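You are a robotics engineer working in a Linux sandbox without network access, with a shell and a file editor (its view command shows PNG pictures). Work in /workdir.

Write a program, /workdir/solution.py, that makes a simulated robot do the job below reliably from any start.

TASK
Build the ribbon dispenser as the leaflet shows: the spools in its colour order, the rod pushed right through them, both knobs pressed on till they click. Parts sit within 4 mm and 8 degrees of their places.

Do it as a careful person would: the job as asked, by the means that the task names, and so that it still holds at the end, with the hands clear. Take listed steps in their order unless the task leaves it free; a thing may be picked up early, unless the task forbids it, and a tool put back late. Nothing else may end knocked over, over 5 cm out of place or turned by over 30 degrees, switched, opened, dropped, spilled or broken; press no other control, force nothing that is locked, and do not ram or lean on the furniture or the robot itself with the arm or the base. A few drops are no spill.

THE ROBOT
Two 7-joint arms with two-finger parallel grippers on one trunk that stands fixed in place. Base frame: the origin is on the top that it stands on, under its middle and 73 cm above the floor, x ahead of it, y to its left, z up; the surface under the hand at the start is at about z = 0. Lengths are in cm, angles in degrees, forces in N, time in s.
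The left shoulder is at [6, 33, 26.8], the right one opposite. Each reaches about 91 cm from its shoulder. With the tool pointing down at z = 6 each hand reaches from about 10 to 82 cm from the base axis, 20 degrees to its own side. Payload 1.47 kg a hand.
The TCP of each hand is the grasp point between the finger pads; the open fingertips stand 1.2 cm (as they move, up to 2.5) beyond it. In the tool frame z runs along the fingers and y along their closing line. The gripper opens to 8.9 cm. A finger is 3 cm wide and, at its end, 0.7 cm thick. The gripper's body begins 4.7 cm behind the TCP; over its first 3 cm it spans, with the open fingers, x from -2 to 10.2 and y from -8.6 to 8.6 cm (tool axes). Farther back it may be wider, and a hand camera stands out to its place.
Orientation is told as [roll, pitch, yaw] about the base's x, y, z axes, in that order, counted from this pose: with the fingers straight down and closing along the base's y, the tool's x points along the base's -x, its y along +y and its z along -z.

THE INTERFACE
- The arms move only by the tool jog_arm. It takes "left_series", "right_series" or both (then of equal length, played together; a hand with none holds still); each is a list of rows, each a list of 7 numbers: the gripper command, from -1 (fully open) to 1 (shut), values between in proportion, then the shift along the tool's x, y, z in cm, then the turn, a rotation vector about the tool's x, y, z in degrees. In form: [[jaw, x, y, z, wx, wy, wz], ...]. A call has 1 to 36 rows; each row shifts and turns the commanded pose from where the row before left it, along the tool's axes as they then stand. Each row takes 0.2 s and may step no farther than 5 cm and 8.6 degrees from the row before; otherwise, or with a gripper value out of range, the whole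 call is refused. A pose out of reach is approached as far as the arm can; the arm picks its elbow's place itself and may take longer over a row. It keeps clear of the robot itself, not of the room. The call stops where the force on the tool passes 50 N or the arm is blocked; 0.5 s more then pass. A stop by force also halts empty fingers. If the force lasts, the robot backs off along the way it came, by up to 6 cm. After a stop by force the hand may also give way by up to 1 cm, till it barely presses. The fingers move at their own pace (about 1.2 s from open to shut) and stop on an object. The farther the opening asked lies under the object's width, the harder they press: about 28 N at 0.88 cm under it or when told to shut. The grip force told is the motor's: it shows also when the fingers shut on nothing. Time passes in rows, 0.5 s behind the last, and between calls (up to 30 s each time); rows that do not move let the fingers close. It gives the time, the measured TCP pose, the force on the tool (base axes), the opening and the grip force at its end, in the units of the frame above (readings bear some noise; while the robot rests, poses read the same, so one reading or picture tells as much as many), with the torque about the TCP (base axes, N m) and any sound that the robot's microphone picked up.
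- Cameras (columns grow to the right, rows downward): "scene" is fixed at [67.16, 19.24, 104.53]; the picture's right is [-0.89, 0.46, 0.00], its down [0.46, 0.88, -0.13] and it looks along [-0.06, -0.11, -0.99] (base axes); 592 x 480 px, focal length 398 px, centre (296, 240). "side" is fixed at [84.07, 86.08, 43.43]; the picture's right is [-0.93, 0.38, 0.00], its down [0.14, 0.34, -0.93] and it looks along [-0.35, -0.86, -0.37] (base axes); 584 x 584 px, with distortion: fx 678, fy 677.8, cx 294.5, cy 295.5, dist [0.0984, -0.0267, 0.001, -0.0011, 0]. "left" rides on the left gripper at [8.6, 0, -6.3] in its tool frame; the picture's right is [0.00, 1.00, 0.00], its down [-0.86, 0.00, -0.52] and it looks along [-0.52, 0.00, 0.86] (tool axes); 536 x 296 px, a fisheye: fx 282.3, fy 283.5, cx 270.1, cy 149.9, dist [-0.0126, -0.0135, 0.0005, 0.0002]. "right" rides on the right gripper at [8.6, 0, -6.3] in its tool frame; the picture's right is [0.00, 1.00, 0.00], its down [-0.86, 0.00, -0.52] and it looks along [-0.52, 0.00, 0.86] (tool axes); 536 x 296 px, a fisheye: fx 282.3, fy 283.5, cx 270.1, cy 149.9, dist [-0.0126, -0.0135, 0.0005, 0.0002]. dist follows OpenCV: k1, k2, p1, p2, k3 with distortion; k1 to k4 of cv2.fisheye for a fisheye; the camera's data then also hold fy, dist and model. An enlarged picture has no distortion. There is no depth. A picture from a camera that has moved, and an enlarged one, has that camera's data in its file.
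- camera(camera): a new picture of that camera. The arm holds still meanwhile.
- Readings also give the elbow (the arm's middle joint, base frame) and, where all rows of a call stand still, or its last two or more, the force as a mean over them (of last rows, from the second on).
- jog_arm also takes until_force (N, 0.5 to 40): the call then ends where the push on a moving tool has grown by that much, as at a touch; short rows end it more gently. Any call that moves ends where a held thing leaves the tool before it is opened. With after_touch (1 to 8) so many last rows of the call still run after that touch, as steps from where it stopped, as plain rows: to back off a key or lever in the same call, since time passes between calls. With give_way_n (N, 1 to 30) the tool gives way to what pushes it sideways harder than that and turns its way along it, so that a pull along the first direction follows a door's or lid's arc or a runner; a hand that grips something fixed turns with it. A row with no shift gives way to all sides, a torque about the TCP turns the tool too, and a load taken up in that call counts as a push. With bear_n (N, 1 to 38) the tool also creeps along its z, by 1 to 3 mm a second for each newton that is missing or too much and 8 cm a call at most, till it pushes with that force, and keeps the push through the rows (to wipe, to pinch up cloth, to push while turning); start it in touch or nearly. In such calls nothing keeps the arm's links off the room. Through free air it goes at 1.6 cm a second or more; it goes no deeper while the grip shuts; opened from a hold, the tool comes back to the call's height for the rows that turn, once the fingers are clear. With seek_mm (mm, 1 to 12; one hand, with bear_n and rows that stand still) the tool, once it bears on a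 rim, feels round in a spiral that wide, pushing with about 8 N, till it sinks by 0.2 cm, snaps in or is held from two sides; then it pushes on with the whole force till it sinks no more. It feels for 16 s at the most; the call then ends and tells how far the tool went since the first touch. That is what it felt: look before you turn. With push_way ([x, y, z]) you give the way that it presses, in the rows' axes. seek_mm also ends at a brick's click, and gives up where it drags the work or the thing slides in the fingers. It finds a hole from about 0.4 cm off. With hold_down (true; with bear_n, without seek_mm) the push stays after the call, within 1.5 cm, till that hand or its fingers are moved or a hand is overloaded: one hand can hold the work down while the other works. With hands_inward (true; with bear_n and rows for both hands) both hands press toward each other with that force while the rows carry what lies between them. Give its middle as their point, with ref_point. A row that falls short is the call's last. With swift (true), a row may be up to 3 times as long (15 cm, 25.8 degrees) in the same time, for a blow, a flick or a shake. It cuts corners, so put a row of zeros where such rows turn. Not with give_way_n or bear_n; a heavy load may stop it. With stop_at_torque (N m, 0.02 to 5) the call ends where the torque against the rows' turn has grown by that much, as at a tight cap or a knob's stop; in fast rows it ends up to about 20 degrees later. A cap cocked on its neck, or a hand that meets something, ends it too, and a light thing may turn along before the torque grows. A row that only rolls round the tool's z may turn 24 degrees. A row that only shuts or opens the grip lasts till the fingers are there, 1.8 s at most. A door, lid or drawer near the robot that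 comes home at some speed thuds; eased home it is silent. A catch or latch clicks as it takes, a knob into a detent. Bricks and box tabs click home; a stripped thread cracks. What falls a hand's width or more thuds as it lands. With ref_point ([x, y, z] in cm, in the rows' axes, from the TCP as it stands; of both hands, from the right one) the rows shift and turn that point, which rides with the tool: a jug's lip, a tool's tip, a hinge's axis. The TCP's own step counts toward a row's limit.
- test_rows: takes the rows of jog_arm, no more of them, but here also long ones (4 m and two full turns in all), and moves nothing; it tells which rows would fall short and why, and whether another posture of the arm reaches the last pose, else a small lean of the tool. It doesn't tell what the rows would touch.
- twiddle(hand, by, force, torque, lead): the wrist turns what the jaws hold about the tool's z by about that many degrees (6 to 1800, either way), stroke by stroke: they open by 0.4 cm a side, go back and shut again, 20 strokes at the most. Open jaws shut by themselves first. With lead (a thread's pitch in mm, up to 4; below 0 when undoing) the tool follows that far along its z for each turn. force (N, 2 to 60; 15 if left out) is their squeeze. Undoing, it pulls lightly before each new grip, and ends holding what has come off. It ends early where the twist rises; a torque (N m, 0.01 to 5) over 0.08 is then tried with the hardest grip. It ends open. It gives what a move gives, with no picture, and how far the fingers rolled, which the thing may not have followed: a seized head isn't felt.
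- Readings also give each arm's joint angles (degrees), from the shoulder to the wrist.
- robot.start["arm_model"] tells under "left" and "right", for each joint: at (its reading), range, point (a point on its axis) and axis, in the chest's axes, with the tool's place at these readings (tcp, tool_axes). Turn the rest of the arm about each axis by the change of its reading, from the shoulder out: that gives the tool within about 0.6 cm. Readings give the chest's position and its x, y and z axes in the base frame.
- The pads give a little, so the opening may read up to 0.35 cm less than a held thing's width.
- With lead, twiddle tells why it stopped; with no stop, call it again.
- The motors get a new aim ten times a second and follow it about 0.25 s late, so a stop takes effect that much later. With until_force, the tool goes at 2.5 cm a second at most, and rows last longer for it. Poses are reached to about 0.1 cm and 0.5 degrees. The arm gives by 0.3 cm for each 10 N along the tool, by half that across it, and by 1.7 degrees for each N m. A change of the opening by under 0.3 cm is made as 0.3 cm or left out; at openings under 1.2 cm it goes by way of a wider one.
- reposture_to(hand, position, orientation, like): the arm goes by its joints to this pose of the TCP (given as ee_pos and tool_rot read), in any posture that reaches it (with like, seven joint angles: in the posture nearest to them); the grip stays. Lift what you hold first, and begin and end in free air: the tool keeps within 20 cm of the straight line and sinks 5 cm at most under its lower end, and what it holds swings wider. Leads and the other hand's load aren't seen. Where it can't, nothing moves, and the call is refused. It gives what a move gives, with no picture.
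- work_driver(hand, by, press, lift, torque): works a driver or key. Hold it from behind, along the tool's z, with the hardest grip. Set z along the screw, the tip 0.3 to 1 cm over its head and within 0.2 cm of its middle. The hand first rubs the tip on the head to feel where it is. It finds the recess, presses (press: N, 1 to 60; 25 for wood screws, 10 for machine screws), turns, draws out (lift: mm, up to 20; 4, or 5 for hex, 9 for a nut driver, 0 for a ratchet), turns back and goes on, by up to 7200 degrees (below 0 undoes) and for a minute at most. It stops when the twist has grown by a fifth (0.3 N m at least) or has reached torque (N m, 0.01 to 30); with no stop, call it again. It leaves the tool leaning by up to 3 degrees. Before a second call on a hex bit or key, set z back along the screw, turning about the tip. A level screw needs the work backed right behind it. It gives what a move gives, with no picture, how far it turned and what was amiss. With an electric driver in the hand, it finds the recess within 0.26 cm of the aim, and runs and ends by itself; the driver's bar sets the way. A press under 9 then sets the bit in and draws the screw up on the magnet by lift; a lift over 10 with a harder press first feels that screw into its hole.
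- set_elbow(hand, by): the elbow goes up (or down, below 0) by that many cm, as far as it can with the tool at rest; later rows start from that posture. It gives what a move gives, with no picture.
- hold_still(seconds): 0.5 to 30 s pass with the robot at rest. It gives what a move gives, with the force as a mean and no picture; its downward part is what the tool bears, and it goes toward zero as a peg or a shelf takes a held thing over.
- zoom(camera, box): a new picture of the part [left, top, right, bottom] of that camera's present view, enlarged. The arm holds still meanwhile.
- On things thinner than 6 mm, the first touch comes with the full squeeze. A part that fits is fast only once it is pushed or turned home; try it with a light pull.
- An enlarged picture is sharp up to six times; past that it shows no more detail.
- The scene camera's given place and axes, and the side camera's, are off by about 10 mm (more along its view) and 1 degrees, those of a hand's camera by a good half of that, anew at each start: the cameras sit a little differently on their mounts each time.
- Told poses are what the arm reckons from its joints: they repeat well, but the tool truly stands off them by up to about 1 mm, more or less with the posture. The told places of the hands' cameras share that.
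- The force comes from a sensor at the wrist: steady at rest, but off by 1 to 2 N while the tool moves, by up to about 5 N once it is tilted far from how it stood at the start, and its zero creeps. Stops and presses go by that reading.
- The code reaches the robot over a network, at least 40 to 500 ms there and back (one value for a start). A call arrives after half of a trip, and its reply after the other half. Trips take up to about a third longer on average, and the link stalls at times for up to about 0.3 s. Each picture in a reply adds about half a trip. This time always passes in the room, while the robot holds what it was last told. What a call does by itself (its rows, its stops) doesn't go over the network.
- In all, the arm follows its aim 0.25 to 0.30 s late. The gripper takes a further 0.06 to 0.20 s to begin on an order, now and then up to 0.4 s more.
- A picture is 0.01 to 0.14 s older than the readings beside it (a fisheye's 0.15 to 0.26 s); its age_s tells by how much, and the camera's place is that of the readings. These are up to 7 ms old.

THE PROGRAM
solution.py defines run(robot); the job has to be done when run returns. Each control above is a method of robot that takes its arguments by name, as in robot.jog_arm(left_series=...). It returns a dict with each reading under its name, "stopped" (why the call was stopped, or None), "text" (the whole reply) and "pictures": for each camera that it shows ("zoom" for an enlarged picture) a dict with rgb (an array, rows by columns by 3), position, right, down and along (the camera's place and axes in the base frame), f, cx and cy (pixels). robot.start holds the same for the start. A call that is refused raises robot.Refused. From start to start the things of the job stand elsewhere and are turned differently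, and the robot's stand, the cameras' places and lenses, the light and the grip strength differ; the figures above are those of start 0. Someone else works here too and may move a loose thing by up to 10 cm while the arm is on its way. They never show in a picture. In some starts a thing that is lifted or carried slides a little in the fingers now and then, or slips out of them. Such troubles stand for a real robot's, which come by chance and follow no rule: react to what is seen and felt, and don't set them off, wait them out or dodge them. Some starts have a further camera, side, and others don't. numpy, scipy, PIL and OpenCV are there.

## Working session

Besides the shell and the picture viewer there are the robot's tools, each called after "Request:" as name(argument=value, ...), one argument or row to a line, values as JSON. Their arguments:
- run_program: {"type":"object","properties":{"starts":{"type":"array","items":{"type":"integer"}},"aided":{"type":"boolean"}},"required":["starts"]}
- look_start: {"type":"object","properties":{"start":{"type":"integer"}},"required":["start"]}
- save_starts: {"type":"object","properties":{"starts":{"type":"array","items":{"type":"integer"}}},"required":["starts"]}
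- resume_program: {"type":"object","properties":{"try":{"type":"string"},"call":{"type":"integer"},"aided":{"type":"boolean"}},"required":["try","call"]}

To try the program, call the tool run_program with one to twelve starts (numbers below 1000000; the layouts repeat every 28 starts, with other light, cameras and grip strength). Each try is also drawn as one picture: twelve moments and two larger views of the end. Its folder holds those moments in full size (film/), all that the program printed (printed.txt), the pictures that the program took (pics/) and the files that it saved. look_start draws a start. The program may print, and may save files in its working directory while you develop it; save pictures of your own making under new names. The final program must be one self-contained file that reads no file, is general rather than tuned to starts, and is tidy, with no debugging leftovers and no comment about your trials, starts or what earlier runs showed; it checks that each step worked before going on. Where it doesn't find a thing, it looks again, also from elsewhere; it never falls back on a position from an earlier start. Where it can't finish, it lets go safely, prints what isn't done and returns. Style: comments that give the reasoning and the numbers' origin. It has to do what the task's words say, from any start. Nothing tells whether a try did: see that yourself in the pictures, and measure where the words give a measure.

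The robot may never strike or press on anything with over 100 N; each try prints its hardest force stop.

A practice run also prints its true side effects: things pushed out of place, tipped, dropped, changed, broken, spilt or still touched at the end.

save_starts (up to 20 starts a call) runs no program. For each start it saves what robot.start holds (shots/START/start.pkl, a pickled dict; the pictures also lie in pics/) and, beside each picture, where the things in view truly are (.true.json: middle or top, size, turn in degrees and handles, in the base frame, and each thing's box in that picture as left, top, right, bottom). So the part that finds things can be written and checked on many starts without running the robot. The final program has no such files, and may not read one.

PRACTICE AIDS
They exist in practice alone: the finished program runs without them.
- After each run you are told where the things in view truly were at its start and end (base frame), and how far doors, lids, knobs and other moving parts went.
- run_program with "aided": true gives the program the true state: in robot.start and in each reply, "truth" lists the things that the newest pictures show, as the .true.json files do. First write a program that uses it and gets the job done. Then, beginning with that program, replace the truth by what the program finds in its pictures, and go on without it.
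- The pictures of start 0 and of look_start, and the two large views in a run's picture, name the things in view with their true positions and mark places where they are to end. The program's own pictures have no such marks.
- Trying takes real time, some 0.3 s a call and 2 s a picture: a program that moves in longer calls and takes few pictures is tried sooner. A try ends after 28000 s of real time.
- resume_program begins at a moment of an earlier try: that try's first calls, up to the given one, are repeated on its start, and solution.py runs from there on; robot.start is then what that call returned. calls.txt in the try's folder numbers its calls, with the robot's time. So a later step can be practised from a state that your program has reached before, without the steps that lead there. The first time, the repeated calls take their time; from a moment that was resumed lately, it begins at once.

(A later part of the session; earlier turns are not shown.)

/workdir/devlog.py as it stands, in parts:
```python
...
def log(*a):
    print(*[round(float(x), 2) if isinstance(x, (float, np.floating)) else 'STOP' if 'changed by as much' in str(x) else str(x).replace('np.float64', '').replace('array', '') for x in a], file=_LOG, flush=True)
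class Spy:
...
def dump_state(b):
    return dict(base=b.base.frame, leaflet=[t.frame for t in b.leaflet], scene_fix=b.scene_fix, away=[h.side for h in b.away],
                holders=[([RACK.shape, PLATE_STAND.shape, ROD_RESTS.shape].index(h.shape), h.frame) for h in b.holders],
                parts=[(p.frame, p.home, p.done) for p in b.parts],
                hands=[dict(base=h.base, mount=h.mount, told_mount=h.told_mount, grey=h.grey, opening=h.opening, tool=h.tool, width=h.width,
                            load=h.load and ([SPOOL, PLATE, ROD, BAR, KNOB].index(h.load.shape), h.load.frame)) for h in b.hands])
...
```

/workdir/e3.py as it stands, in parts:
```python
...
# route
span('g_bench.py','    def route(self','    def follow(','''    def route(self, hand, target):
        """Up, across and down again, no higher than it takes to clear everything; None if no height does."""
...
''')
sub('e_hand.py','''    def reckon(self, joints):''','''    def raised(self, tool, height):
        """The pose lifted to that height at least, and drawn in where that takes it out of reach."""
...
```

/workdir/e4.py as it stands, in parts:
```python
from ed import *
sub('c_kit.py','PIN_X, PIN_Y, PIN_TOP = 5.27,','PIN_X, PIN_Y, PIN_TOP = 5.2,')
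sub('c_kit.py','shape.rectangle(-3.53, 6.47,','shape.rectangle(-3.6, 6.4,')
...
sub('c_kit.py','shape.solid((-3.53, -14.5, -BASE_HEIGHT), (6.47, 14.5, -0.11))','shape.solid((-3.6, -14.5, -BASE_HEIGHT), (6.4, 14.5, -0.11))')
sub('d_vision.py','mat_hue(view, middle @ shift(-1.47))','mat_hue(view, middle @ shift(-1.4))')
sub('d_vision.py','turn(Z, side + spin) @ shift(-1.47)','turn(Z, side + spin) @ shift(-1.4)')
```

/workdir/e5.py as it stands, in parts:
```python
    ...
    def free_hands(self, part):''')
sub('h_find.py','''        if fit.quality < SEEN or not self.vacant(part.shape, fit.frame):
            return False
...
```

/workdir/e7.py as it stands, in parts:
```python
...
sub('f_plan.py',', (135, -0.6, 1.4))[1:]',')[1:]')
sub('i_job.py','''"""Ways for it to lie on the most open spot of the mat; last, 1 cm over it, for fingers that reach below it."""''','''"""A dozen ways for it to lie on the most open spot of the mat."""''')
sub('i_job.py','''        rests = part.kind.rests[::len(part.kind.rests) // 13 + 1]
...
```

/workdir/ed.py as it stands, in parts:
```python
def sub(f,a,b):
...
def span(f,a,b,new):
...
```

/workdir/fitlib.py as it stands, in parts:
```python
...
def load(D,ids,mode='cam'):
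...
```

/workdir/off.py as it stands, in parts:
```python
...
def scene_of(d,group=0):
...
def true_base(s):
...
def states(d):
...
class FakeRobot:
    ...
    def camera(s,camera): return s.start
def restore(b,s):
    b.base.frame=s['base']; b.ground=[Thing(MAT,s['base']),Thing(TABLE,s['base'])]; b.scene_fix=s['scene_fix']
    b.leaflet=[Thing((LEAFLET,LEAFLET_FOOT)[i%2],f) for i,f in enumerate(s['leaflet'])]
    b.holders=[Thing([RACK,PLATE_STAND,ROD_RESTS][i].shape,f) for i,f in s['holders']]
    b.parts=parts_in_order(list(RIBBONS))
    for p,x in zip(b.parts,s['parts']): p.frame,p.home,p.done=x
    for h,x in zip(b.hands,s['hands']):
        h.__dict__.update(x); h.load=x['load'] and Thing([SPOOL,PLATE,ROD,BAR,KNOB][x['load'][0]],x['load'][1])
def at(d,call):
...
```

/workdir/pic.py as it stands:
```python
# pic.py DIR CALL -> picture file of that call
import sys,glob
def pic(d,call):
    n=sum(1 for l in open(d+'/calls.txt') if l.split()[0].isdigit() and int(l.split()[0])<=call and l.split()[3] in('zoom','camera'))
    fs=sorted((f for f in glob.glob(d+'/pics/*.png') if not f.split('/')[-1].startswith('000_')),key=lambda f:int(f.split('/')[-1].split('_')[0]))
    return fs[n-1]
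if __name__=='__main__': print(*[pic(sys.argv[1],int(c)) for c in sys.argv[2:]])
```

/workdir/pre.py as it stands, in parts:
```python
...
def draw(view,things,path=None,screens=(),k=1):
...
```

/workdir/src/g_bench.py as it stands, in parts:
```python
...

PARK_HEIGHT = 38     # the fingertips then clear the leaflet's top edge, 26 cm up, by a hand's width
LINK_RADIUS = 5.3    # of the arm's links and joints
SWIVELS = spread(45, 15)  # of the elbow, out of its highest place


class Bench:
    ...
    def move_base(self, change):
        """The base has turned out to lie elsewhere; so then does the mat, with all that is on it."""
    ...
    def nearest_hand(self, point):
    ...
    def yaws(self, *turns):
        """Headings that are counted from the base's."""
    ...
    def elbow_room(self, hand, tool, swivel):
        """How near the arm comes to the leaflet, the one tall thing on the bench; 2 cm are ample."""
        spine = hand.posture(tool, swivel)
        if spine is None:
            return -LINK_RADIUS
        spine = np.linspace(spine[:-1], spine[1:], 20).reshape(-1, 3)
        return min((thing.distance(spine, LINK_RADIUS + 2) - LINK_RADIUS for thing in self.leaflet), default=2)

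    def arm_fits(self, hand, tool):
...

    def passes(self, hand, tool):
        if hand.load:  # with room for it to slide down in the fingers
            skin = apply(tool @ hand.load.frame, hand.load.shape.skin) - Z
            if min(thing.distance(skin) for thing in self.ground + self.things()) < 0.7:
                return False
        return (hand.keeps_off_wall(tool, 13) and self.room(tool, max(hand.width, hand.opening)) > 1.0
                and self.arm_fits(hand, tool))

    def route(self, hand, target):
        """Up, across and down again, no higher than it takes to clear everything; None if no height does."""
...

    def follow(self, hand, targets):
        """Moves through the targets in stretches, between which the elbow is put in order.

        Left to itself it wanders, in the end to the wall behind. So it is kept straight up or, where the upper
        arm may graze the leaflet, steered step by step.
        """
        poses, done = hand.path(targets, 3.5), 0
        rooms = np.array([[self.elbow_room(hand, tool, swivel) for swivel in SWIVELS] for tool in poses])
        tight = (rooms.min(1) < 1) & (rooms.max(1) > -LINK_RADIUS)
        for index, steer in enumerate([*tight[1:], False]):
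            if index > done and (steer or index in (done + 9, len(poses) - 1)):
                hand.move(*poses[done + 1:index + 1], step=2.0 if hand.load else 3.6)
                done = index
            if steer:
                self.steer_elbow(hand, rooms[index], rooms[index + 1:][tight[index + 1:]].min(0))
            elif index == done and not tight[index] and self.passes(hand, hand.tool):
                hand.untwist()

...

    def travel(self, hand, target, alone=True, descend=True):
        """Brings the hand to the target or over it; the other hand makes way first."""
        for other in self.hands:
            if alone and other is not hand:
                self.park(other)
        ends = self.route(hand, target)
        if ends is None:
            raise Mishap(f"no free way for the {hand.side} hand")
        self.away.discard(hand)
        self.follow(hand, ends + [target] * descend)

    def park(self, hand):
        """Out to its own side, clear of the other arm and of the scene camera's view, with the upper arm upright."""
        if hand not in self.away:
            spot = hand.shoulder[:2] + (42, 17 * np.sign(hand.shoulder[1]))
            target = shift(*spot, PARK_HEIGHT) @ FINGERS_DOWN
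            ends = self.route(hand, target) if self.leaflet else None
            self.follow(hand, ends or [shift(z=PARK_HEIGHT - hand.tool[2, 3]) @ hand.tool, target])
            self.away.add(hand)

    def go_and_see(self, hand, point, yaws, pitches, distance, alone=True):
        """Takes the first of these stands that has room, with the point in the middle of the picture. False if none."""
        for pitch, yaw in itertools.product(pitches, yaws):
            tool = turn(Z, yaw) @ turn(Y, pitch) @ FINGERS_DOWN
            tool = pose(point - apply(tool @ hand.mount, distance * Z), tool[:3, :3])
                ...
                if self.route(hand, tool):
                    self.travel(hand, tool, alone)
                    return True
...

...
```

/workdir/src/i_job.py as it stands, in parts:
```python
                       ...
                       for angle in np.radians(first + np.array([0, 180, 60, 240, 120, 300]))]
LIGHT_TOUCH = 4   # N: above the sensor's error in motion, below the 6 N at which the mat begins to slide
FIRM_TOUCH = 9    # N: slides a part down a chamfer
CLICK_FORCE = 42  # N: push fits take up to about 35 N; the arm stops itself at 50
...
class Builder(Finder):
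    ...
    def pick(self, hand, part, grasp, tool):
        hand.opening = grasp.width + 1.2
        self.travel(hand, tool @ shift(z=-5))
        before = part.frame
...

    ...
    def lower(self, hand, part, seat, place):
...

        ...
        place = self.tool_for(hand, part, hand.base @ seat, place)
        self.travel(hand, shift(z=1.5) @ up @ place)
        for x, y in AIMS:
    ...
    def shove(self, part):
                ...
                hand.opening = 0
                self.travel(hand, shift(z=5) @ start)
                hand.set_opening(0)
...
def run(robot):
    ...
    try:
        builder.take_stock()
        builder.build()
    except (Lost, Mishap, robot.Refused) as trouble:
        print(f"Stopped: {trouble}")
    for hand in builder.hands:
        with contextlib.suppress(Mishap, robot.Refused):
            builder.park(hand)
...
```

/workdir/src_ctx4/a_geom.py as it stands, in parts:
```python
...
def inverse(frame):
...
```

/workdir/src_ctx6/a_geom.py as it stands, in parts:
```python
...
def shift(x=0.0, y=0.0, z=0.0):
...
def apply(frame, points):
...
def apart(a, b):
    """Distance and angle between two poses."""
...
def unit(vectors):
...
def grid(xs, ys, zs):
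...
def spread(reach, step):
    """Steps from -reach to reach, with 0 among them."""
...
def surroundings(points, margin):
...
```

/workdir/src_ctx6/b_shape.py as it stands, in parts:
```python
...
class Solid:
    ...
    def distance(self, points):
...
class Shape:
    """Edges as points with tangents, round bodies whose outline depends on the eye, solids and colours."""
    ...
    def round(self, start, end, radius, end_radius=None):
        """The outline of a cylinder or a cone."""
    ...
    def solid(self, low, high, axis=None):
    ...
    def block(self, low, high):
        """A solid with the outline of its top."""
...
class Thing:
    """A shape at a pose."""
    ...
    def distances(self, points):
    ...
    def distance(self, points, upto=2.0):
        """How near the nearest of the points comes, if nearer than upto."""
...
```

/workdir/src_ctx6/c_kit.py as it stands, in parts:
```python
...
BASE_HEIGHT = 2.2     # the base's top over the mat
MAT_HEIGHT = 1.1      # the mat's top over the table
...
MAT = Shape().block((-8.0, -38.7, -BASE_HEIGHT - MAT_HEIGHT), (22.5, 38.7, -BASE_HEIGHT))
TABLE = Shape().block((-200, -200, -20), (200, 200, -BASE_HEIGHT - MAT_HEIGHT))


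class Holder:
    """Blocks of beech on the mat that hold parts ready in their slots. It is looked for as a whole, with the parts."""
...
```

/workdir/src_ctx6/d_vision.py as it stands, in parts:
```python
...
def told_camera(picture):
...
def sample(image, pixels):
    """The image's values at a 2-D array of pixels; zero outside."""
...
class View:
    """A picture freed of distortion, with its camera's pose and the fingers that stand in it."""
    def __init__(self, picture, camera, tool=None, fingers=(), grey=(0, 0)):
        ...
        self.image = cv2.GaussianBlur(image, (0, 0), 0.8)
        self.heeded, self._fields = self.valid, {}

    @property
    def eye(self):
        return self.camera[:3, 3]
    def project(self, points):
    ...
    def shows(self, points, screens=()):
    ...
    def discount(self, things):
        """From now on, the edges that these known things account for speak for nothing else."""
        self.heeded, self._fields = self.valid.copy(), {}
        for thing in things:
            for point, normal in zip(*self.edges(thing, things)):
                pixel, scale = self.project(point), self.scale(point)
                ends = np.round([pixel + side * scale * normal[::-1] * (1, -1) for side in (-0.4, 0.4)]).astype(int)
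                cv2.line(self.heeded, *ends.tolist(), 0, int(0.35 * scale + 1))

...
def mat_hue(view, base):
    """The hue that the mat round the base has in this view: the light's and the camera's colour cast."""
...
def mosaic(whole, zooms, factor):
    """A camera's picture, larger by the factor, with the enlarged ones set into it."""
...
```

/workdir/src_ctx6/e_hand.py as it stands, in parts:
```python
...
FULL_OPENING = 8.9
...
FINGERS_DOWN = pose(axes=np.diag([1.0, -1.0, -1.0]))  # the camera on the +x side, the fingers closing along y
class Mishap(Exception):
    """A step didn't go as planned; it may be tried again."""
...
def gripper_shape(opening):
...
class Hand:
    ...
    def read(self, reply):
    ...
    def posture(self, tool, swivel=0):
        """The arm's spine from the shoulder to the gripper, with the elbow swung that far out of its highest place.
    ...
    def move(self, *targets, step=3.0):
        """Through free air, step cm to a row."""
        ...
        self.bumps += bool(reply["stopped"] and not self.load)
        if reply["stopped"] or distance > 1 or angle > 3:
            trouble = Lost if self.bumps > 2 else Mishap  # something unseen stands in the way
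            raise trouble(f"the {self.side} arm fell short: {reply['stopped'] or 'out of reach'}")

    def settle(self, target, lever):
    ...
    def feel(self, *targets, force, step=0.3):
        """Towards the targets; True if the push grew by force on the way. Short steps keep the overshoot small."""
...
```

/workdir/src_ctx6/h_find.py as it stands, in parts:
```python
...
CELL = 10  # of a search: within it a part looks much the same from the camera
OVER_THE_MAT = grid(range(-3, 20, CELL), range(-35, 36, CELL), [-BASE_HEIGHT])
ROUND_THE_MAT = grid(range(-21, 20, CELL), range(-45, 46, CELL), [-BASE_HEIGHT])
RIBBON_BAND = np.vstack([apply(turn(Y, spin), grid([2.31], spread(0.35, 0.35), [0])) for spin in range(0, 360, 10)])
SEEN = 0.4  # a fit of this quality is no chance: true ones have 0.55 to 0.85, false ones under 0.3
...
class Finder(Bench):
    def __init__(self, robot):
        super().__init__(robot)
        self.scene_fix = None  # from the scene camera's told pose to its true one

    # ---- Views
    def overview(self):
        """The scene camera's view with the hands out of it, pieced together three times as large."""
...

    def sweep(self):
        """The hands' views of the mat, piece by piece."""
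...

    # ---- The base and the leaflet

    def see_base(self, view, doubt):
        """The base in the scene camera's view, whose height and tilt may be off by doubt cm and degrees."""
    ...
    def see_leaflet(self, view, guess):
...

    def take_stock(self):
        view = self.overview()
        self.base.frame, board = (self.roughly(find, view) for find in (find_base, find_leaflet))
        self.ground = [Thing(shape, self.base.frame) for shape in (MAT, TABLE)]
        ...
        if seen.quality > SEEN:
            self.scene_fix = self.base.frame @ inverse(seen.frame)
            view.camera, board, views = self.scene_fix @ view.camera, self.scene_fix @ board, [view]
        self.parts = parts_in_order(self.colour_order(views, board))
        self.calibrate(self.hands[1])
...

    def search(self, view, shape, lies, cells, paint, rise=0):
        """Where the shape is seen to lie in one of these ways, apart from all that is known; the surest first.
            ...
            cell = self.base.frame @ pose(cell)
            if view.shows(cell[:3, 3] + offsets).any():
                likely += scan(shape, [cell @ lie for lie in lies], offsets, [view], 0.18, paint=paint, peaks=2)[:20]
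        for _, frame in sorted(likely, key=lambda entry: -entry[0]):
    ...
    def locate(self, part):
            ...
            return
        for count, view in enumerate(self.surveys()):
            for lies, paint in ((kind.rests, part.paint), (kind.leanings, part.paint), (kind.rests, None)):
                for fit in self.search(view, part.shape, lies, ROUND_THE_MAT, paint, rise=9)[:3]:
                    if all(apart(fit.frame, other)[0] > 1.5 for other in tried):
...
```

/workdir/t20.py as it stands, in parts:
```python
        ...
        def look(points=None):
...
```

```bash
cd /workdir && python3 - <<'E'
exec(open('ed.py').read())
sub('g_bench.py','''        spine = np.linspace(spine[:-1], spine[1:], 20).reshape(-1, 3)
        return min((thing.distance(spine, LINK_RADIUS + 2) - LINK_RADIUS for thing in self.leaflet), default=2)
''','''        upper = unit(spine[1] - spine[0])
        left = unit(np.cross(Z, upper))
        belly = SHOULDER_BELLY @ [np.cross(left, upper), left, upper] + spine[0]
        points = np.vstack([belly, *np.linspace(spine[:-1], spine[1:], 20)])
        return min((thing.distance(points, LINK_RADIUS + 2) - LINK_RADIUS for thing in self.leaflet), default=2)
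''')
sub('g_bench.py','''SWIVELS = spread(45, 15)  # of the elbow, out of its highest place
''','''SWIVELS = spread(45, 15)  # of the elbow, out of its highest place
SHOULDER_BELLY = grid([1.7], (0.3, 2), (6, 8, 10))  # where the upper arm is thicker: below, left of and along its axis
''')
sub('g_bench.py','''        rooms = np.array([[self.elbow_room(hand, tool, swivel) for swivel in SWIVELS] for tool in poses])
        tight = (rooms.min(1) < 1) & (rooms.max(1) > -LINK_RADIUS)
        for index, steer in enumerate([*tight[1:], False]):
''','''        rooms = np.array([[self.elbow_room(hand, tool, swivel) for swivel in SWIVELS]
                          for tool in [*poses, poses[-1] if then is None else then]])
        tight = (rooms.min(1) < 1) & (rooms.max(1) > -LINK_RADIUS)
        for index, steer in enumerate(tight[1:]):
''')
sub('g_bench.py','''    def follow(self, hand, targets):
        """Moves through the targets in stretches, between which the elbow is put in order.

        Left to itself it wanders, in the end to the wall behind. So it is kept straight up or, where the upper
        arm may graze the leaflet, steered step by step.
''','''    def follow(self, hand, targets, then=None):
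        """Moves through the targets in stretches, between which the elbow is put in order.

        Left to itself it wanders, in the end to the wall behind. So it is kept straight up or, where the upper
        arm may graze the leaflet on the way or at the pose that it is then to take, steered step by step.
''')
sub('g_bench.py','def travel(self, hand, target, alone=True, descend=True):\n        """Brings the hand to the target or over it; the other hand makes way first."""','def travel(self, hand, target, then=None, alone=True):\n        """Brings the hand to the target; unless it is a helper, the other hand makes way first."""')
sub('g_bench.py','self.follow(hand, ends + [target] * descend)','self.follow(hand, [*ends, target], then)')
sub('g_bench.py','self.travel(hand, tool, alone)','self.travel(hand, tool, alone=alone)')
sub('i_job.py','self.travel(hand, tool @ shift(z=-5))','self.travel(hand, tool @ shift(z=-5), then=tool)')
sub('i_job.py','self.travel(hand, shift(z=1.5) @ up @ place)','self.travel(hand, shift(z=1.5) @ up @ place, then=place)')
sub('i_job.py','self.travel(hand, shift(z=5) @ start)','self.travel(hand, shift(z=5) @ start, then=start)')
sub('e_hand.py','''        if reply["stopped"] or distance > 1 or angle > 3:
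            trouble = Lost if self.bumps > 2 else Mishap  # something unseen stands in the way
            raise trouble(f"the {self.side} arm fell short: {reply['stopped'] or 'out of reach'}")
''','''        if reply["stopped"] or distance > 1 or angle > 3 or np.linalg.norm(self.force) > 18:
            trouble = Lost if self.bumps > 2 else Mishap  # something unseen stands in the way
            raise trouble(f"the {self.side} arm fell short: {reply['stopped'] or 'held back or out of reach'}")
''')
E
grep -n "descend" src/*.py dev*.py t*.py; cat t5.py
```

```text
# offline planner test
exec(open('t4.py').read().split("if __name__")[0])
class Fake:
    def __init__(s,n): s.start=pickle.load(open(f'shots/{n}/start.pkl','rb'))
    def camera(s,camera): return s.start
def bench(s):
    b=Builder(Fake(s)); B,T=true_base(s); b.base.frame=B; b.ground=[Thing(MAT,B),Thing(TABLE,B)]
    p=b.robot.start['pictures']['scene']; v=View(p,told_camera(p))
    for d in glob.glob(f'runs/01[45]_start{s}'):
        p=loadpic(sorted(j for j in glob.glob(d+'/pics/*scene.json'))[1]); v=View(p,told_camera(p))
    l=find_leaflet(v)
    if l: b.set_leaflet(B@inverse(find_base(v).frame)@l.frame)
    else: print('no leaflet')
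    for h in b.hands: h.base=B
    b.parts=parts_in_order(list(RIBBONS)); used=set()
    for p in b.parts:
        key,off={SPOOLS:(p.paint+' ribbon',(0,0,0)),PLATES:('plate',(0,0,.1)),RODS:('rod',(0,-12.75,0)),BARS:('bar',(0,0,0)),KNOBS:('knob',(0,0,.9))}[p.kind]
        T0=json.load(open('shots/0/pics/000_scene.true.json'))['things'];B0=true_base(0)[0]
        i,t=[(i,t) for i,t in enumerate(T0) if key in t['name'] and i not in used][0];used.add(i)
        p.home=inverse(B0)@pose(np.subtract(t['centre'],off));p.frame=B@p.home
    b.holders=[Thing(h.shape,B@shift(x,y,-2.2)) for h,x,y in ((RACK,16.3,-27),(RACK,16.3,27),(PLATE_STAND,3,-27),(ROD_RESTS,12.9,-1.2))]
    return b
if __name__=='__main__':
  for s in map(int,sys.argv[1:]):
    b=bench(s);print('start',s)
    def log(*a): print(a[1],a[2],'%.1f'%a[3],a[4][0][:2].round(),round(a[4][1]),a[5][0][:2].round(),round(a[5][1]),a[6:],end=' ')
    for p in b.parts:
        t=time.time();r=b.plan(p,p.frame,b.base.frame@p.seat);p.frame=b.base.frame@p.seat
        if r: print('elbow',[round(max(b.elbow_room(r[0],x,w) for w in SWIVELS),1) if b.leaflet and max(b.elbow_room(r[0],x,w) for w in SWIVELS)<2.69 else '-' for x in r[2:]],'%.0fs'%(time.time()-t))
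        else: print(p.name,'NONE')
```

```bash
cd /workdir && (python3 t5.py 3 10 26 > v/p1.txt 2>&1 &) ; python3 t5.py 15 16 27 5 > v/p2.txt 2>&1; sleep 20; cat v/p1.txt v/p2.txt | sed 's/np.float64//g' | grep -v "elbow \['-', '-'\]" | grep -v "(2), (2)\|\[2, 2\]\|(2.0), (2.0)\|\[2.0, 2.0\]" | cut -c1-140
```

```text
start 3
first end plate right 6.7 [ 0. -0.] -38 [ 0. -0.] -47 (24, 2) elbow [(1.1), 2.0] 0s
start 10
yellow spool right 14.9 [-21. -21.] -46 [-21. -21.] -54 (2174, 109) elbow [(1.2), 2.0] 1s
teal spool right 7.3 [ 0. -0.] 127 [ 0. -0.] 122 (4917, 2) elbow [(1.8), 2.0] 1s
purple spool right 17.7 [-27. -33.] -45 [-30. -30.] -63 (1565, 162) elbow [(1.0), 2.0] 1s
start 26
start 15
start 16
guide bar right 6.8 [ 0. -0.] 57 [ 0. -0.] 49 (8, 2) elbow [(1.8), 2.0] 0s
start 27
start 5
```

```bash
cd /workdir; grep -c . v/p1.txt v/p2.txt; grep -h "NONE\|start\|purple\|leaflet" v/p1.txt v/p2.txt | sed 's/np.float64//g' | cut -c1-130; python3 - <<'E'
exec(open('/workdir/off.py').read())
for s in range(28):
    st=pickle.load(open(f'shots/{s}/start.pkl','rb')); p=st['pictures']['scene']; v=View(p,told_camera(p)); B,_=true_base(s)
    b=Builder(FakeRobot(s)); out=[]
    for off in (17,12):
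      for h in b.hands:
        t=shift(*(h.shoulder[:2]+(42,off*np.sign(h.shoulder[1]))),38)@FINGERS_DOWN; sp=h.posture(t)
        P=np.vstack([apply(t,gripper_shape(8.9).skin),surroundings(np.linspace(sp[:-1],sp[1:],10).reshape(-1,3),4)])
        G=v.eye+(P-v.eye)*((4-v.eye[2])/(P[:,2]-v.eye[2]))[:,None]
        out.append(round(float(Thing(MAT,B).distances(G*(1,1,0)+Z).min()),1))
    ys=np.arange(-120,121,5); seen=v.shows(apply(B,grid([8],ys,[-3.3])))
    print(s,apply(inverse(B),v.eye).round(),out,ys[seen][[0,-1]],end=' ; ' if s%2==0 else '\n')
E
```

```text
v/p1.txt:51
v/p2.txt:68
start 3
purple spool right 17.7 [-27. -33.] -45 [-30. -30.] -63 (1565, 162) elbow [2.0, 2.0] 1s
start 10
purple spool right 17.7 [-27. -33.] -45 [-30. -30.] -63 (1565, 162) elbow [(1.0), 2.0] 1s
start 26
purple spool right 17.7 [-27. -33.] -45 [-30. -30.] -63 (1565, 162) elbow [2.0, 2.0] 1s
start 15
purple spool right 5.8 [ 0. -0.] 105 [ 0. -0.] 55 (12249, 2) elbow [2.0, 2.0] 1s
start 16
purple spool right 5.5 [ 0. -0.] 94 [ 0. -0.] 45 (11459, 2) elbow [2.0, 2.0] 1s
start 27
purple spool right 5.8 [ 0. -0.] 105 [ 0. -0.] 55 (12249, 2) elbow [2.0, 2.0] 1s
start 5
purple spool right 5.4 [ 0. -0.] 83 [ 0. -0.] 38 (10656, 2) elbow [2.0, 2.0] 1s
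0 [ 26.  11. 101.] [8.5, 37.4, 0.4, 37.4] [-70  70] ; 1 [ 18.  -8. 100.] [34.5, 20.7, 27.8, 12.5] [-55  75]
2 [44.  4. 95.] [31.1, 28.8, 23.5, 21.2] [-55  50] ; 3 [ 25.   9. 103.] [39.6, 30.2, 35.8, 24.8] [-95  85]
4 [ 35. -27.  93.] [40.4, 10.2, 40.4, 2.7] [-50  75] ; 5 [  0. -12.  98.] [22.9, 30.9, 15.3, 26.7] [-65  60]
6 [32.  2. 99.] [30.2, 26.7, 22.5, 19.1] [-55  50] ; 7 [ 34. -19.  96.] [39.2, 14.8, 34.6, 6.5] [-55  65]
8 [38. 15. 97.] [23.9, 34.3, 15.8, 26.7] [-100   70] ; 9 [ 44.  34. 127.] [8.9, 31.0, 1.7, 24.2] [-85  65]
10 [ 30. -10.  97.] [45.0, 34.4, 43.4, 29.1] [-60  75] ; 11 [ 35. -13. 100.] [37.7, 17.6, 30.3, 9.4] [-60  85]
12 [ 46. -10.  95.] [38.6, 22.1, 31.0, 14.6] [-55  80] ; 13 [ 30.  17. 100.] [22.0, 33.6, 13.7, 26.1] [-80  75]
14 [ 37. -14.  98.] [39.3, 17.8, 31.7, 9.6] [-60 100] ; 15 [27. 26. 99.] [32.9, 23.4, 24.6, 15.9] [-100   75]
16 [ 47.  -4. 131.] [24.6, 15.8, 17.5, 8.7] [-55  65] ; 17 [ -8. -25. 107.] [46.2, 9.6, 46.2, 4.0] [-45  90]
18 [ 29.   9. 101.] [26.3, 29.3, 18.3, 21.9] [-95  80] ; 19 [ 60.  14. 127.] [18.7, 24.1, 12.0, 17.4] [-70  60]
20 [36. 13. 97.] [25.0, 33.1, 16.8, 25.5] [-95  70] ; 21 [39. 17. 97.] [22.8, 35.3, 14.8, 27.7] [-100   70]
22 [ 30. -12.  99.] [22.5, 34.6, 15.0, 26.6] [-60  80] ; 23 [ 28. -12.  99.] [37.2, 18.7, 30.1, 10.4] [-60  65]
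24 [ 23.   3. 100.] [29.9, 26.7, 22.1, 19.0] [-55  55] ; 25 [ 31. -22.  97.] [38.5, 12.2, 36.3, 3.8] [-50  70]
26 [ 47.  16. 133.] [27.6, 31.2, 20.6, 26.5] [-80  60] ; 27 [43. 12. 95.] [42.3, 18.2, 34.6, 10.6] [-80  60]
```

```bash
cd /workdir && for f in runs/01[789]*/log.txt runs/02[13]*/log.txt; do awk -v f=$f '/^==/{p=$0} /MISHAP/ && /left the|leaves|slip|no longer/ {print f, p, substr($0,1,130)}' $f; done | cut -c6-220; grep -h "MISHAP" runs/01[789]*/log.txt runs/02[13]*/log.txt | sed 's/[0-9]*$//; s/row [0-9]*/row/' | cut -c1-130 | sort | uniq -c | sort -rn | head -20; cat dev_drop.py dev_sc.py
```

```text
021_start1046/log.txt == yellow spool 0 call 122 t 205.4 MISHAP the right arm fell short: stopped in row 5 (right hand): the held thing left the tool; the commanded pose is now the measur
023_start1019/log.txt == yellow spool 0 call 130 t 233.0 MISHAP the right arm fell short: stopped in row 16 (right hand): the held thing left the tool; the commanded pose is now the measu
023_start1020/log.txt == green spool 0 call 154 t 281.6 MISHAP the left arm fell short: stopped in row 4 (left hand): the held thing left the tool; the commanded pose is now the measured
023_start1020/log.txt == purple spool 0 call 276 t 486.6 MISHAP the right arm fell short: stopped in row 10 (right hand): the held thing left the tool; the commanded pose is now the measu
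023_start1095/log.txt == yellow spool 0 call 127 t 223.7 MISHAP the right arm fell short: stopped in row 2 (right hand): the held thing left the tool; the commanded pose is now the measur
     18 MISHAP the rod doesn't go through 
     14 MISHAP no free way for the right hand 
     10 MISHAP the held part isn't seen between the fingers 
      7 MISHAP the right arm fell short: stopped in row (right hand): the arm was blocked (forearm on something outside); the commanded po
      7 MISHAP the red spool isn't where it should be 
      5 MISHAP no grasp for the purple spool where it lay 
      4 MISHAP the rod isn't where it should be 
      4 MISHAP the right arm fell short: stopped in row (right hand): the held thing left the tool; the commanded pose is now the measured
      4 MISHAP no grasp for the first knob 
      3 MISHAP the right arm fell short: stopped in row (right hand): the arm was blocked; the commanded pose is now the measured one 
      3 MISHAP the right arm fell short: stopped in row (right hand): the arm was blocked (upper arm on something outside); the commanded 
      2 MISHAP the first knob doesn't go in 
      1 MISHAP the second knob isn't where it should be 
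      1 MISHAP the rod isn't in its place yet 
      1 MISHAP the purple spool isn't where it should be 
      1 MISHAP the left arm fell short: stopped in row (left hand): the held thing left the tool; the commanded pose is now the measured o
      1 MISHAP the first knob isn't home 
      1 MISHAP the fingers met something on the way to the guide bar 
# staged drops, to exercise the recovery
def _truth(b, part):
    b.robot.camera(camera='scene')
    key = {SPOOLS: part.name.split()[0] + ' ribbon', PLATES: 'plate', RODS: 'rod', BARS: 'bar', KNOBS: 'knob'}[part.kind]
    for t in b.robot.truth or []:
        if key in t['name']: log('TRUTH', t['name'], apply(inverse(b.base.frame), t['centre']), t.get('yaw'), t.get('tilt'))
_travel0 = Builder.travel
def _travel(self, hand, target, *a, **k):
    if hand.load and getattr(self, 'to_drop', None):
        part, self.to_drop = self.to_drop, None
        poses = hand.path(self.route(hand, target), 2.0)
        i = max(2, int(self.rng.uniform(0.1, 0.9) * (len(poses) - 2)))
        self.follow(hand, poses[1:i])
        op = hand.opening; hand.opening = hand.width + 0.8
        hand.jog(hand.steps_to(poses[i:i + 3], 2.1)); hand.set_opening(op)
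        log('DROP', part.name, apply(inverse(self.base.frame), hand.tool[:3, 3]), 'call', self.robot.n)
        self.robot.hold_still(seconds=3); _truth(self, part)
        raise Mishap('staged')
    return _travel0(self, hand, target, *a, **k)
Builder.travel = _travel
def run(robot):
    robot = Spy(robot); b = Builder(robot)
    seed = int(robot.start['pictures']['scene']['rgb'].sum() % 100000); b.rng = np.random.default_rng(seed)
    b.take_stock()
    for i in SCENARIO(b.rng):
        part = b.to_drop = b.parts[abs(i) - 1]
        if i < 0: b.to_drop = None
        t0 = time.time()
        try: b.install(part)
        except Lost as e: log('LOST', e); print('LOST', e)
        log('RESULT', part.name, part.done, robot.n, robot.t, 'wall', time.time() - t0); _truth(b, part)
    for h in b.hands: b.park(h)
SCENARIO = lambda rng: [1, 2, 11, -14, 15]
```

```bash
cd /workdir && python3 - <<'E'
exec(open('/workdir/off.py').read())
d='runs/023_start1020'
V=[]
for g in (0,2):
    w,z=scene_of(d,g); V.append(View(mosaic(w,z,3),told_camera(w)))
ch=cv2.GaussianBlur(V[1].image-V[0].image,(0,0),2); print(np.median(ch,axis=(0,1)))
ch=np.linalg.norm(ch-np.median(ch,axis=(0,1)),axis=2); print(np.percentile(ch,[50,90,95,99]))
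im=draw(V[1],[]); m=ch>0.15; im2=im.copy(); im2[~m]//=4
cv2.imwrite('v/a.jpg',cv2.resize(np.hstack([im,im2]),None,fx=.5,fy=.5,interpolation=cv2.INTER_AREA))
E
```

```text
[0. 0. 0.]
[0.01 0.02 0.05 0.68]
```

View /workdir/v/a.jpg

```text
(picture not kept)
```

```bash
cd /workdir && python3 - <<'E'
exec(open('ed.py').read())
sub('c_kit.py','''TABLE = Shape().block((-200, -200, -20), (200, 200, -BASE_HEIGHT - MAT_HEIGHT))
''','''TABLE = Shape().block((-200, -200, -20), (200, 200, -BASE_HEIGHT - MAT_HEIGHT))
# To both sides lies other people's work, with things as tall as the leaflet.
UNCHARTED = Shape().solid((-60, -200, -4), (28, -53, 24)).solid((-60, 53, -4), (28, 200, 24))
''')
sub('d_vision.py','''        self.heeded, self._fields = self.valid, {}

''','''        self.heeded, self._fields = self.valid, {}
        self.earlier = None  # a view from the same place; with it, only what has changed since is searched

''')
span('d_vision.py','''        """From now on, the edges that these known''','''        for thing in things:
            for point, normal''','''        """From now on, the edges that these known things account for speak for nothing else."""
        self.heeded, self._fields = self.valid.copy(), {}
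        if self.earlier:
            change = cv2.GaussianBlur(self.image - self.earlier.image, (0, 0), 2)
            changed = np.linalg.norm(change - np.median(change, axis=(0, 1)), axis=2) > 0.1  # grain makes up to 0.05
            self.heeded *= cv2.dilate(changed.astype(np.float32), np.ones((25, 25)))
''')
sub('g_bench.py','''PARK_HEIGHT = 38     # the fingertips then clear the leaflet's top edge, 26 cm up, by a hand's width
''','''PARK_HEIGHT = 38     # the fingertips then clear the leaflet's top edge, 26 cm up, by a hand's width
# From the shoulders. Farther out, the right shoulder's bulge would swing into the leaflet.
PARK_SPOTS = {"left": (42, 17), "right": (42, -13)}
LIGHT_TOUCH = 4      # N: above the sensor's error in motion, below the 6 N at which the mat begins to slide
''')
sub('i_job.py','''LIGHT_TOUCH = 4   # N: above the sensor's error in motion, below the 6 N at which the mat begins to slide
''','')
sub('g_bench.py','''            spot = hand.shoulder[:2] + (42, 17 * np.sign(hand.shoulder[1]))
            target = shift(*spot, PARK_HEIGHT) @ FINGERS_DOWN
''','''            target = shift(*hand.shoulder[:2] + PARK_SPOTS[hand.side], PARK_HEIGHT) @ FINGERS_DOWN
''')
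sub('g_bench.py','''    def passes(self, hand, tool):
''','''    def strays(self, tool):
        """Whether the gripper is where unknown things may stand."""
        skin = apply(tool, gripper_shape(FULL_OPENING).skin)
        return bool(self.ground) and Thing(UNCHARTED, self.base.frame).distance(skin) < 1

    def passes(self, hand, tool):
''')
sub('g_bench.py','''                and self.arm_fits(hand, tool))

    def route''','''                and not self.strays(tool) and self.arm_fits(hand, tool))

    def route''')
sub('g_bench.py','''                hand.move(*poses[done + 1:index + 1], step=2.0 if hand.load else 3.6)
                done = index
''','''                stretch, done = poses[done + 1:index + 1], index
                if not any(map(self.strays, stretch)):
                    hand.move(*stretch, step=2.0 if hand.load else 3.6)
                elif hand.feel(*stretch, force=LIGHT_TOUCH + 1, step=0.5):
                    raise Mishap(f"the {hand.side} hand met something")
''')
sub('h_find.py','''ROUND_THE_MAT = grid(range(-21, 20, CELL), range(-45, 46, CELL), [-BASE_HEIGHT])
''','''OVER_THE_TABLE = grid(range(-28, 23, CELL), range(-85, 86, CELL), [-BASE_HEIGHT])  # as far as the arms reach
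''')
span('h_find.py','    def sweep(self):','    # ---- The base and the leaflet','''    def sweep(self, xs=(12, -4), ys=(-27, 0, 27), distance=34):
        """The hands' views of these spots; by default those of the mat, piece by piece."""
        for x, y in itertools.product(xs, ys):
            spot = apply(self.base.frame, (x, y, 0))
            hand = self.nearest_hand(spot)
            if self.go_and_see(hand, spot, self.yaws(0, 45, -45, 180), (-20, -30, 0), distance):
                yield hand.look()

    def surveys(self):
        """New views, each with the cells to search in it, the most promising first.

        The scene camera's also tells whether the base or the leaflet has been moved.
        """
        if self.first_view:
            view = self.overview()
            view.camera = self.first_view.camera
            base = self.see_base(view, 0.01)
            if base.quality > SEEN and max(np.divide(apart(base.frame, self.base.frame), (0.25, 0.7))) > 1:
                self.move_base(base.frame @ inverse(self.base.frame))
            self.see_leaflet(view, self.leaflet[0].frame)
            for view.earlier, cells in ((self.first_view, OVER_THE_TABLE), (None, OVER_THE_MAT)):
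                yield view, cells
        for view in itertools.chain(self.sweep(), self.sweep((8, -16), (-60, 60), 42)):
            middle = view.eye - view.camera[:3, 2] * view.eye[2] / view.camera[2, 2]
            yield view, OVER_THE_TABLE[np.linalg.norm(apply(self.base.frame, OVER_THE_TABLE) - middle, axis=1) < 30]

''')
sub('h_find.py','''        self.scene_fix = None  # from the scene camera's told pose to its true one
''','''        self.first_view = None  # the scene camera's, with its true pose
''')
sub('h_find.py','''            self.scene_fix = self.base.frame @ inverse(seen.frame)
            view.camera, board, views = self.scene_fix @ view.camera, self.scene_fix @ board, [view]
''','''            correction = self.base.frame @ inverse(seen.frame)
            view.camera, board = correction @ view.camera, correction @ board
            self.first_view, views = view, [view]
''')
sub('h_find.py','''    def take_stock(self):
        view = self.overview()
''','''    def take_stock(self):
        view, self.holders, self.parts = self.overview(), [], []
''')
sub('h_find.py','''            if view.shows(cell[:3, 3] + offsets).any():
''','''            if sample(view.heeded, view.project(cell[:3, 3] + offsets)[None]).any():
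''')
sub('h_find.py','''        for count, view in enumerate(self.surveys()):''','''        for count, (view, cells) in enumerate(self.surveys()):''')
sub('h_find.py','lies, ROUND_THE_MAT, paint','lies, cells, paint')
sub('i_job.py','''        builder.take_stock()
''','''        try:
            builder.take_stock()
        except (Mishap, robot.Refused) as mishap:
            print(f"Looking again: {mishap}")
            builder.take_stock()
''')
s=open('devlog.py').read().replace("scene_fix=b.scene_fix","scene_cam=b.first_view and b.first_view.camera"); open('devlog.py','w').write(s)
s=open('off.py').read().replace("b.scene_fix=s['scene_fix']","b.scene_fix=s.get('scene_fix'); b.scene_cam=s.get('scene_cam')"); open('off.py','w').write(s)
E
grep -n "scene_fix\|ROUND_THE" src/*.py dev*.py mkres.py; cat dev_res.py mkres.py
```

```text
dev_model.py:5:    b.base.frame=s['base']; b.ground=[Thing(MAT,s['base']),Thing(TABLE,s['base'])]; b.scene_fix=s['scene_fix']
dev_probe.py:3:    b = Finder(robot); b.scene_fix = np.eye(4)
def run(robot):
    b = resumed(robot); rod = b.parts[12]; count = [0]; s0 = b.sight_tip
    def sight(hand, rod):
        s0(hand, rod); count[0] += 1
        if count[0] == 1: hand.load.frame = hand.load.frame @ turn(Z, 1.6)
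    b.sight_tip = sight
    m0 = b.measure_load; seen = [0]
    def ml(hand):
        v = m0(hand)
        if count[0] == 2:
            seen[0] += 1
            if seen[0] == 2: raise Mishap('staged')
        return v
    b.measure_load = ml
    try: b.install(rod); print(b.inspect(b.parts[:13]))
    except Lost as e: print(e)
    for h in b.hands: b.park(h)
# mkres.py RUNDIR CALL: writes dev_model.py with the arm model and the builder's state, for resumed runs: b = resumed(robot)
import pickle,sys,base64
exec(open('off.py').read())
d,c=sys.argv[1],int(sys.argv[2]); S=states(d); s=S[max(n for n in S if n<=c)][1]
m=FakeRobot(int(d.split('start')[-1])).start['arm_model']
src=open('off.py').read(); src=src[src.index('def restore'):src.index('def at(')]
open('dev_model.py','w').write('import base64\nARM_MODEL = %r\nSTATE = pickle.loads(base64.b64decode(%r))\n'%(m,base64.b64encode(pickle.dumps(s)))+src+'''def resumed(robot):
    robot = Spy(robot); robot.start = dict(robot.hold_still(seconds=0.5), arm_model=ARM_MODEL); b = Builder(robot)
    now = [(h.tool, h.width) for h in b.hands]; restore(b, STATE)
    for h, x in zip(b.hands, now): h.tool, h.width = x
    return b
''')
```

```bash
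cd /workdir && cat t11.py t13.py; python3 - <<'E'
exec(open('/workdir/off.py').read())
d='runs/023_start1020'; S=states(d); b,h,_=at(d,max(S))
V=[]
for g in (0,2):
    w,z=scene_of(d,g); V.append(View(mosaic(w,z,3),b.scene_fix@told_camera(w)))
v=V[1]; v.grey=mat_hue(v,b.base.frame); v.earlier=V[0]; p=b.parts[6]; print(p.frame)
for lies,paint in ((p.kind.rests,p.paint),(p.kind.leanings,p.paint),(p.kind.rests,None)):
    t0=time.time(); F=b.search(v,p.shape,lies,OVER_THE_TABLE,paint,9); print([f.point for f in F],time.time()-t0)
E
```

```text
exec(open("t5.py").read().split("\nif __name__")[0])
rng=np.random.default_rng(0)
b=bench(int(sys.argv[1]))
def log(*a): pass
for idx in (10,11,14):
    for p in b.parts[:idx]: p.frame=b.base.frame@p.seat
    p=b.parts[idx]
    for k in range(8):
        while True:
            lie=p.kind.rests[0] if idx==2 else p.kind.rests[rng.integers(36)] if idx==10 else p.kind.rests[-1 if k==0 else 1+rng.integers(24)]
            f=shift(rng.uniform(-5,20),rng.uniform(-30,30),-2.2)@lie; p.frame=b.base.frame@f
            d=min(t.distance(apply(p.frame,p.shape.skin)) for t in b.things(p))
            if d>0: break
        t=time.time()
        try:
            seat,pl=b.next_move(p); r=('seat' if seat is p.seat else seat[:3,3], pl[0].side, round(angle_between(pl[2][:3,2],-Z)), round(angle_between(pl[3][:3,2],-Z)))
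        except Mishap as e: r=e
        print(p.name,f[:3,3],round(d,1),r,'%.0fs'%(time.time()-t))
exec(open('off.py').read())
for d,c in (('runs/020_start2',446),('runs/020_start4',507),('runs/020_start9',1349)):
    S=states(d); n=min(k for k in S if k>c); b=Builder(FakeRobot(int(d.split('start')[-1]))); restore(b,S[n][1])
    l=[l for l in open(d+'/log.txt') if l.startswith('examine first knob')][-1]; print(l.strip())
    k=b.parts[14]; k.frame=b.base.frame@nudge(np.array(l[l.index('[')+1:l.index(']')].split(),float))
    b.travel=lambda h,t:print('travel',apply(inverse(b.base.frame),t[:3,3]))
    for h in b.hands:
        h.set_opening=lambda o:0; h.feel=lambda *t,**k:print('feel',[apply(inverse(b.base.frame),x[:3,3]) for x in t])
    t=time.time(); b.shove(k); print(time.time()-t)
d='runs/020_start6'; S=states(d); n=min(k for k in S if k>375+25); b=Builder(FakeRobot(6)); restore(b,S[n][1]); k=b.parts[14]; k.frame=None
for g in range(1,5):
  try: whole,z=scene_of(d,g)
  except IndexError: break
  v=View(mosaic(whole,z,3),b.scene_fix@told_camera(whole)); v.grey=mat_hue(v,b.base.frame)
  t=time.time(); print(g,[(round(f.quality,2),apply(inverse(b.base.frame),f.point)) for f in b.search(v,KNOB,KNOBS.rests,ROUND_THE_MAT,'red',9)],time.time()-t)
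None
  search [0.86, 0.86, 0.24, 0.15]
[array([ 50.93, -64.97,   3.58]), array([ 50.93, -64.97,   3.58])] 3.024509906768799
  search [0.51, 0.48, 0.55, 0.08, 0.09]
[array([ 52.6 , -65.  ,   3.28]), array([ 50.36, -65.33,   3.28]), array([ 51.24, -65.15,   3.28])] 7.303317546844482
  search [0.86, 0.86, 0.41, 0.45, 0.29, 0.25, 0.39, 0.33]
[array([ 50.93, -64.97,   3.58]), array([ 50.93, -64.97,   3.58]), array([ 29.38, -67.68,   3.58]), array([ 30.28, -69.42,   3.58])] 7.52506947517395
```

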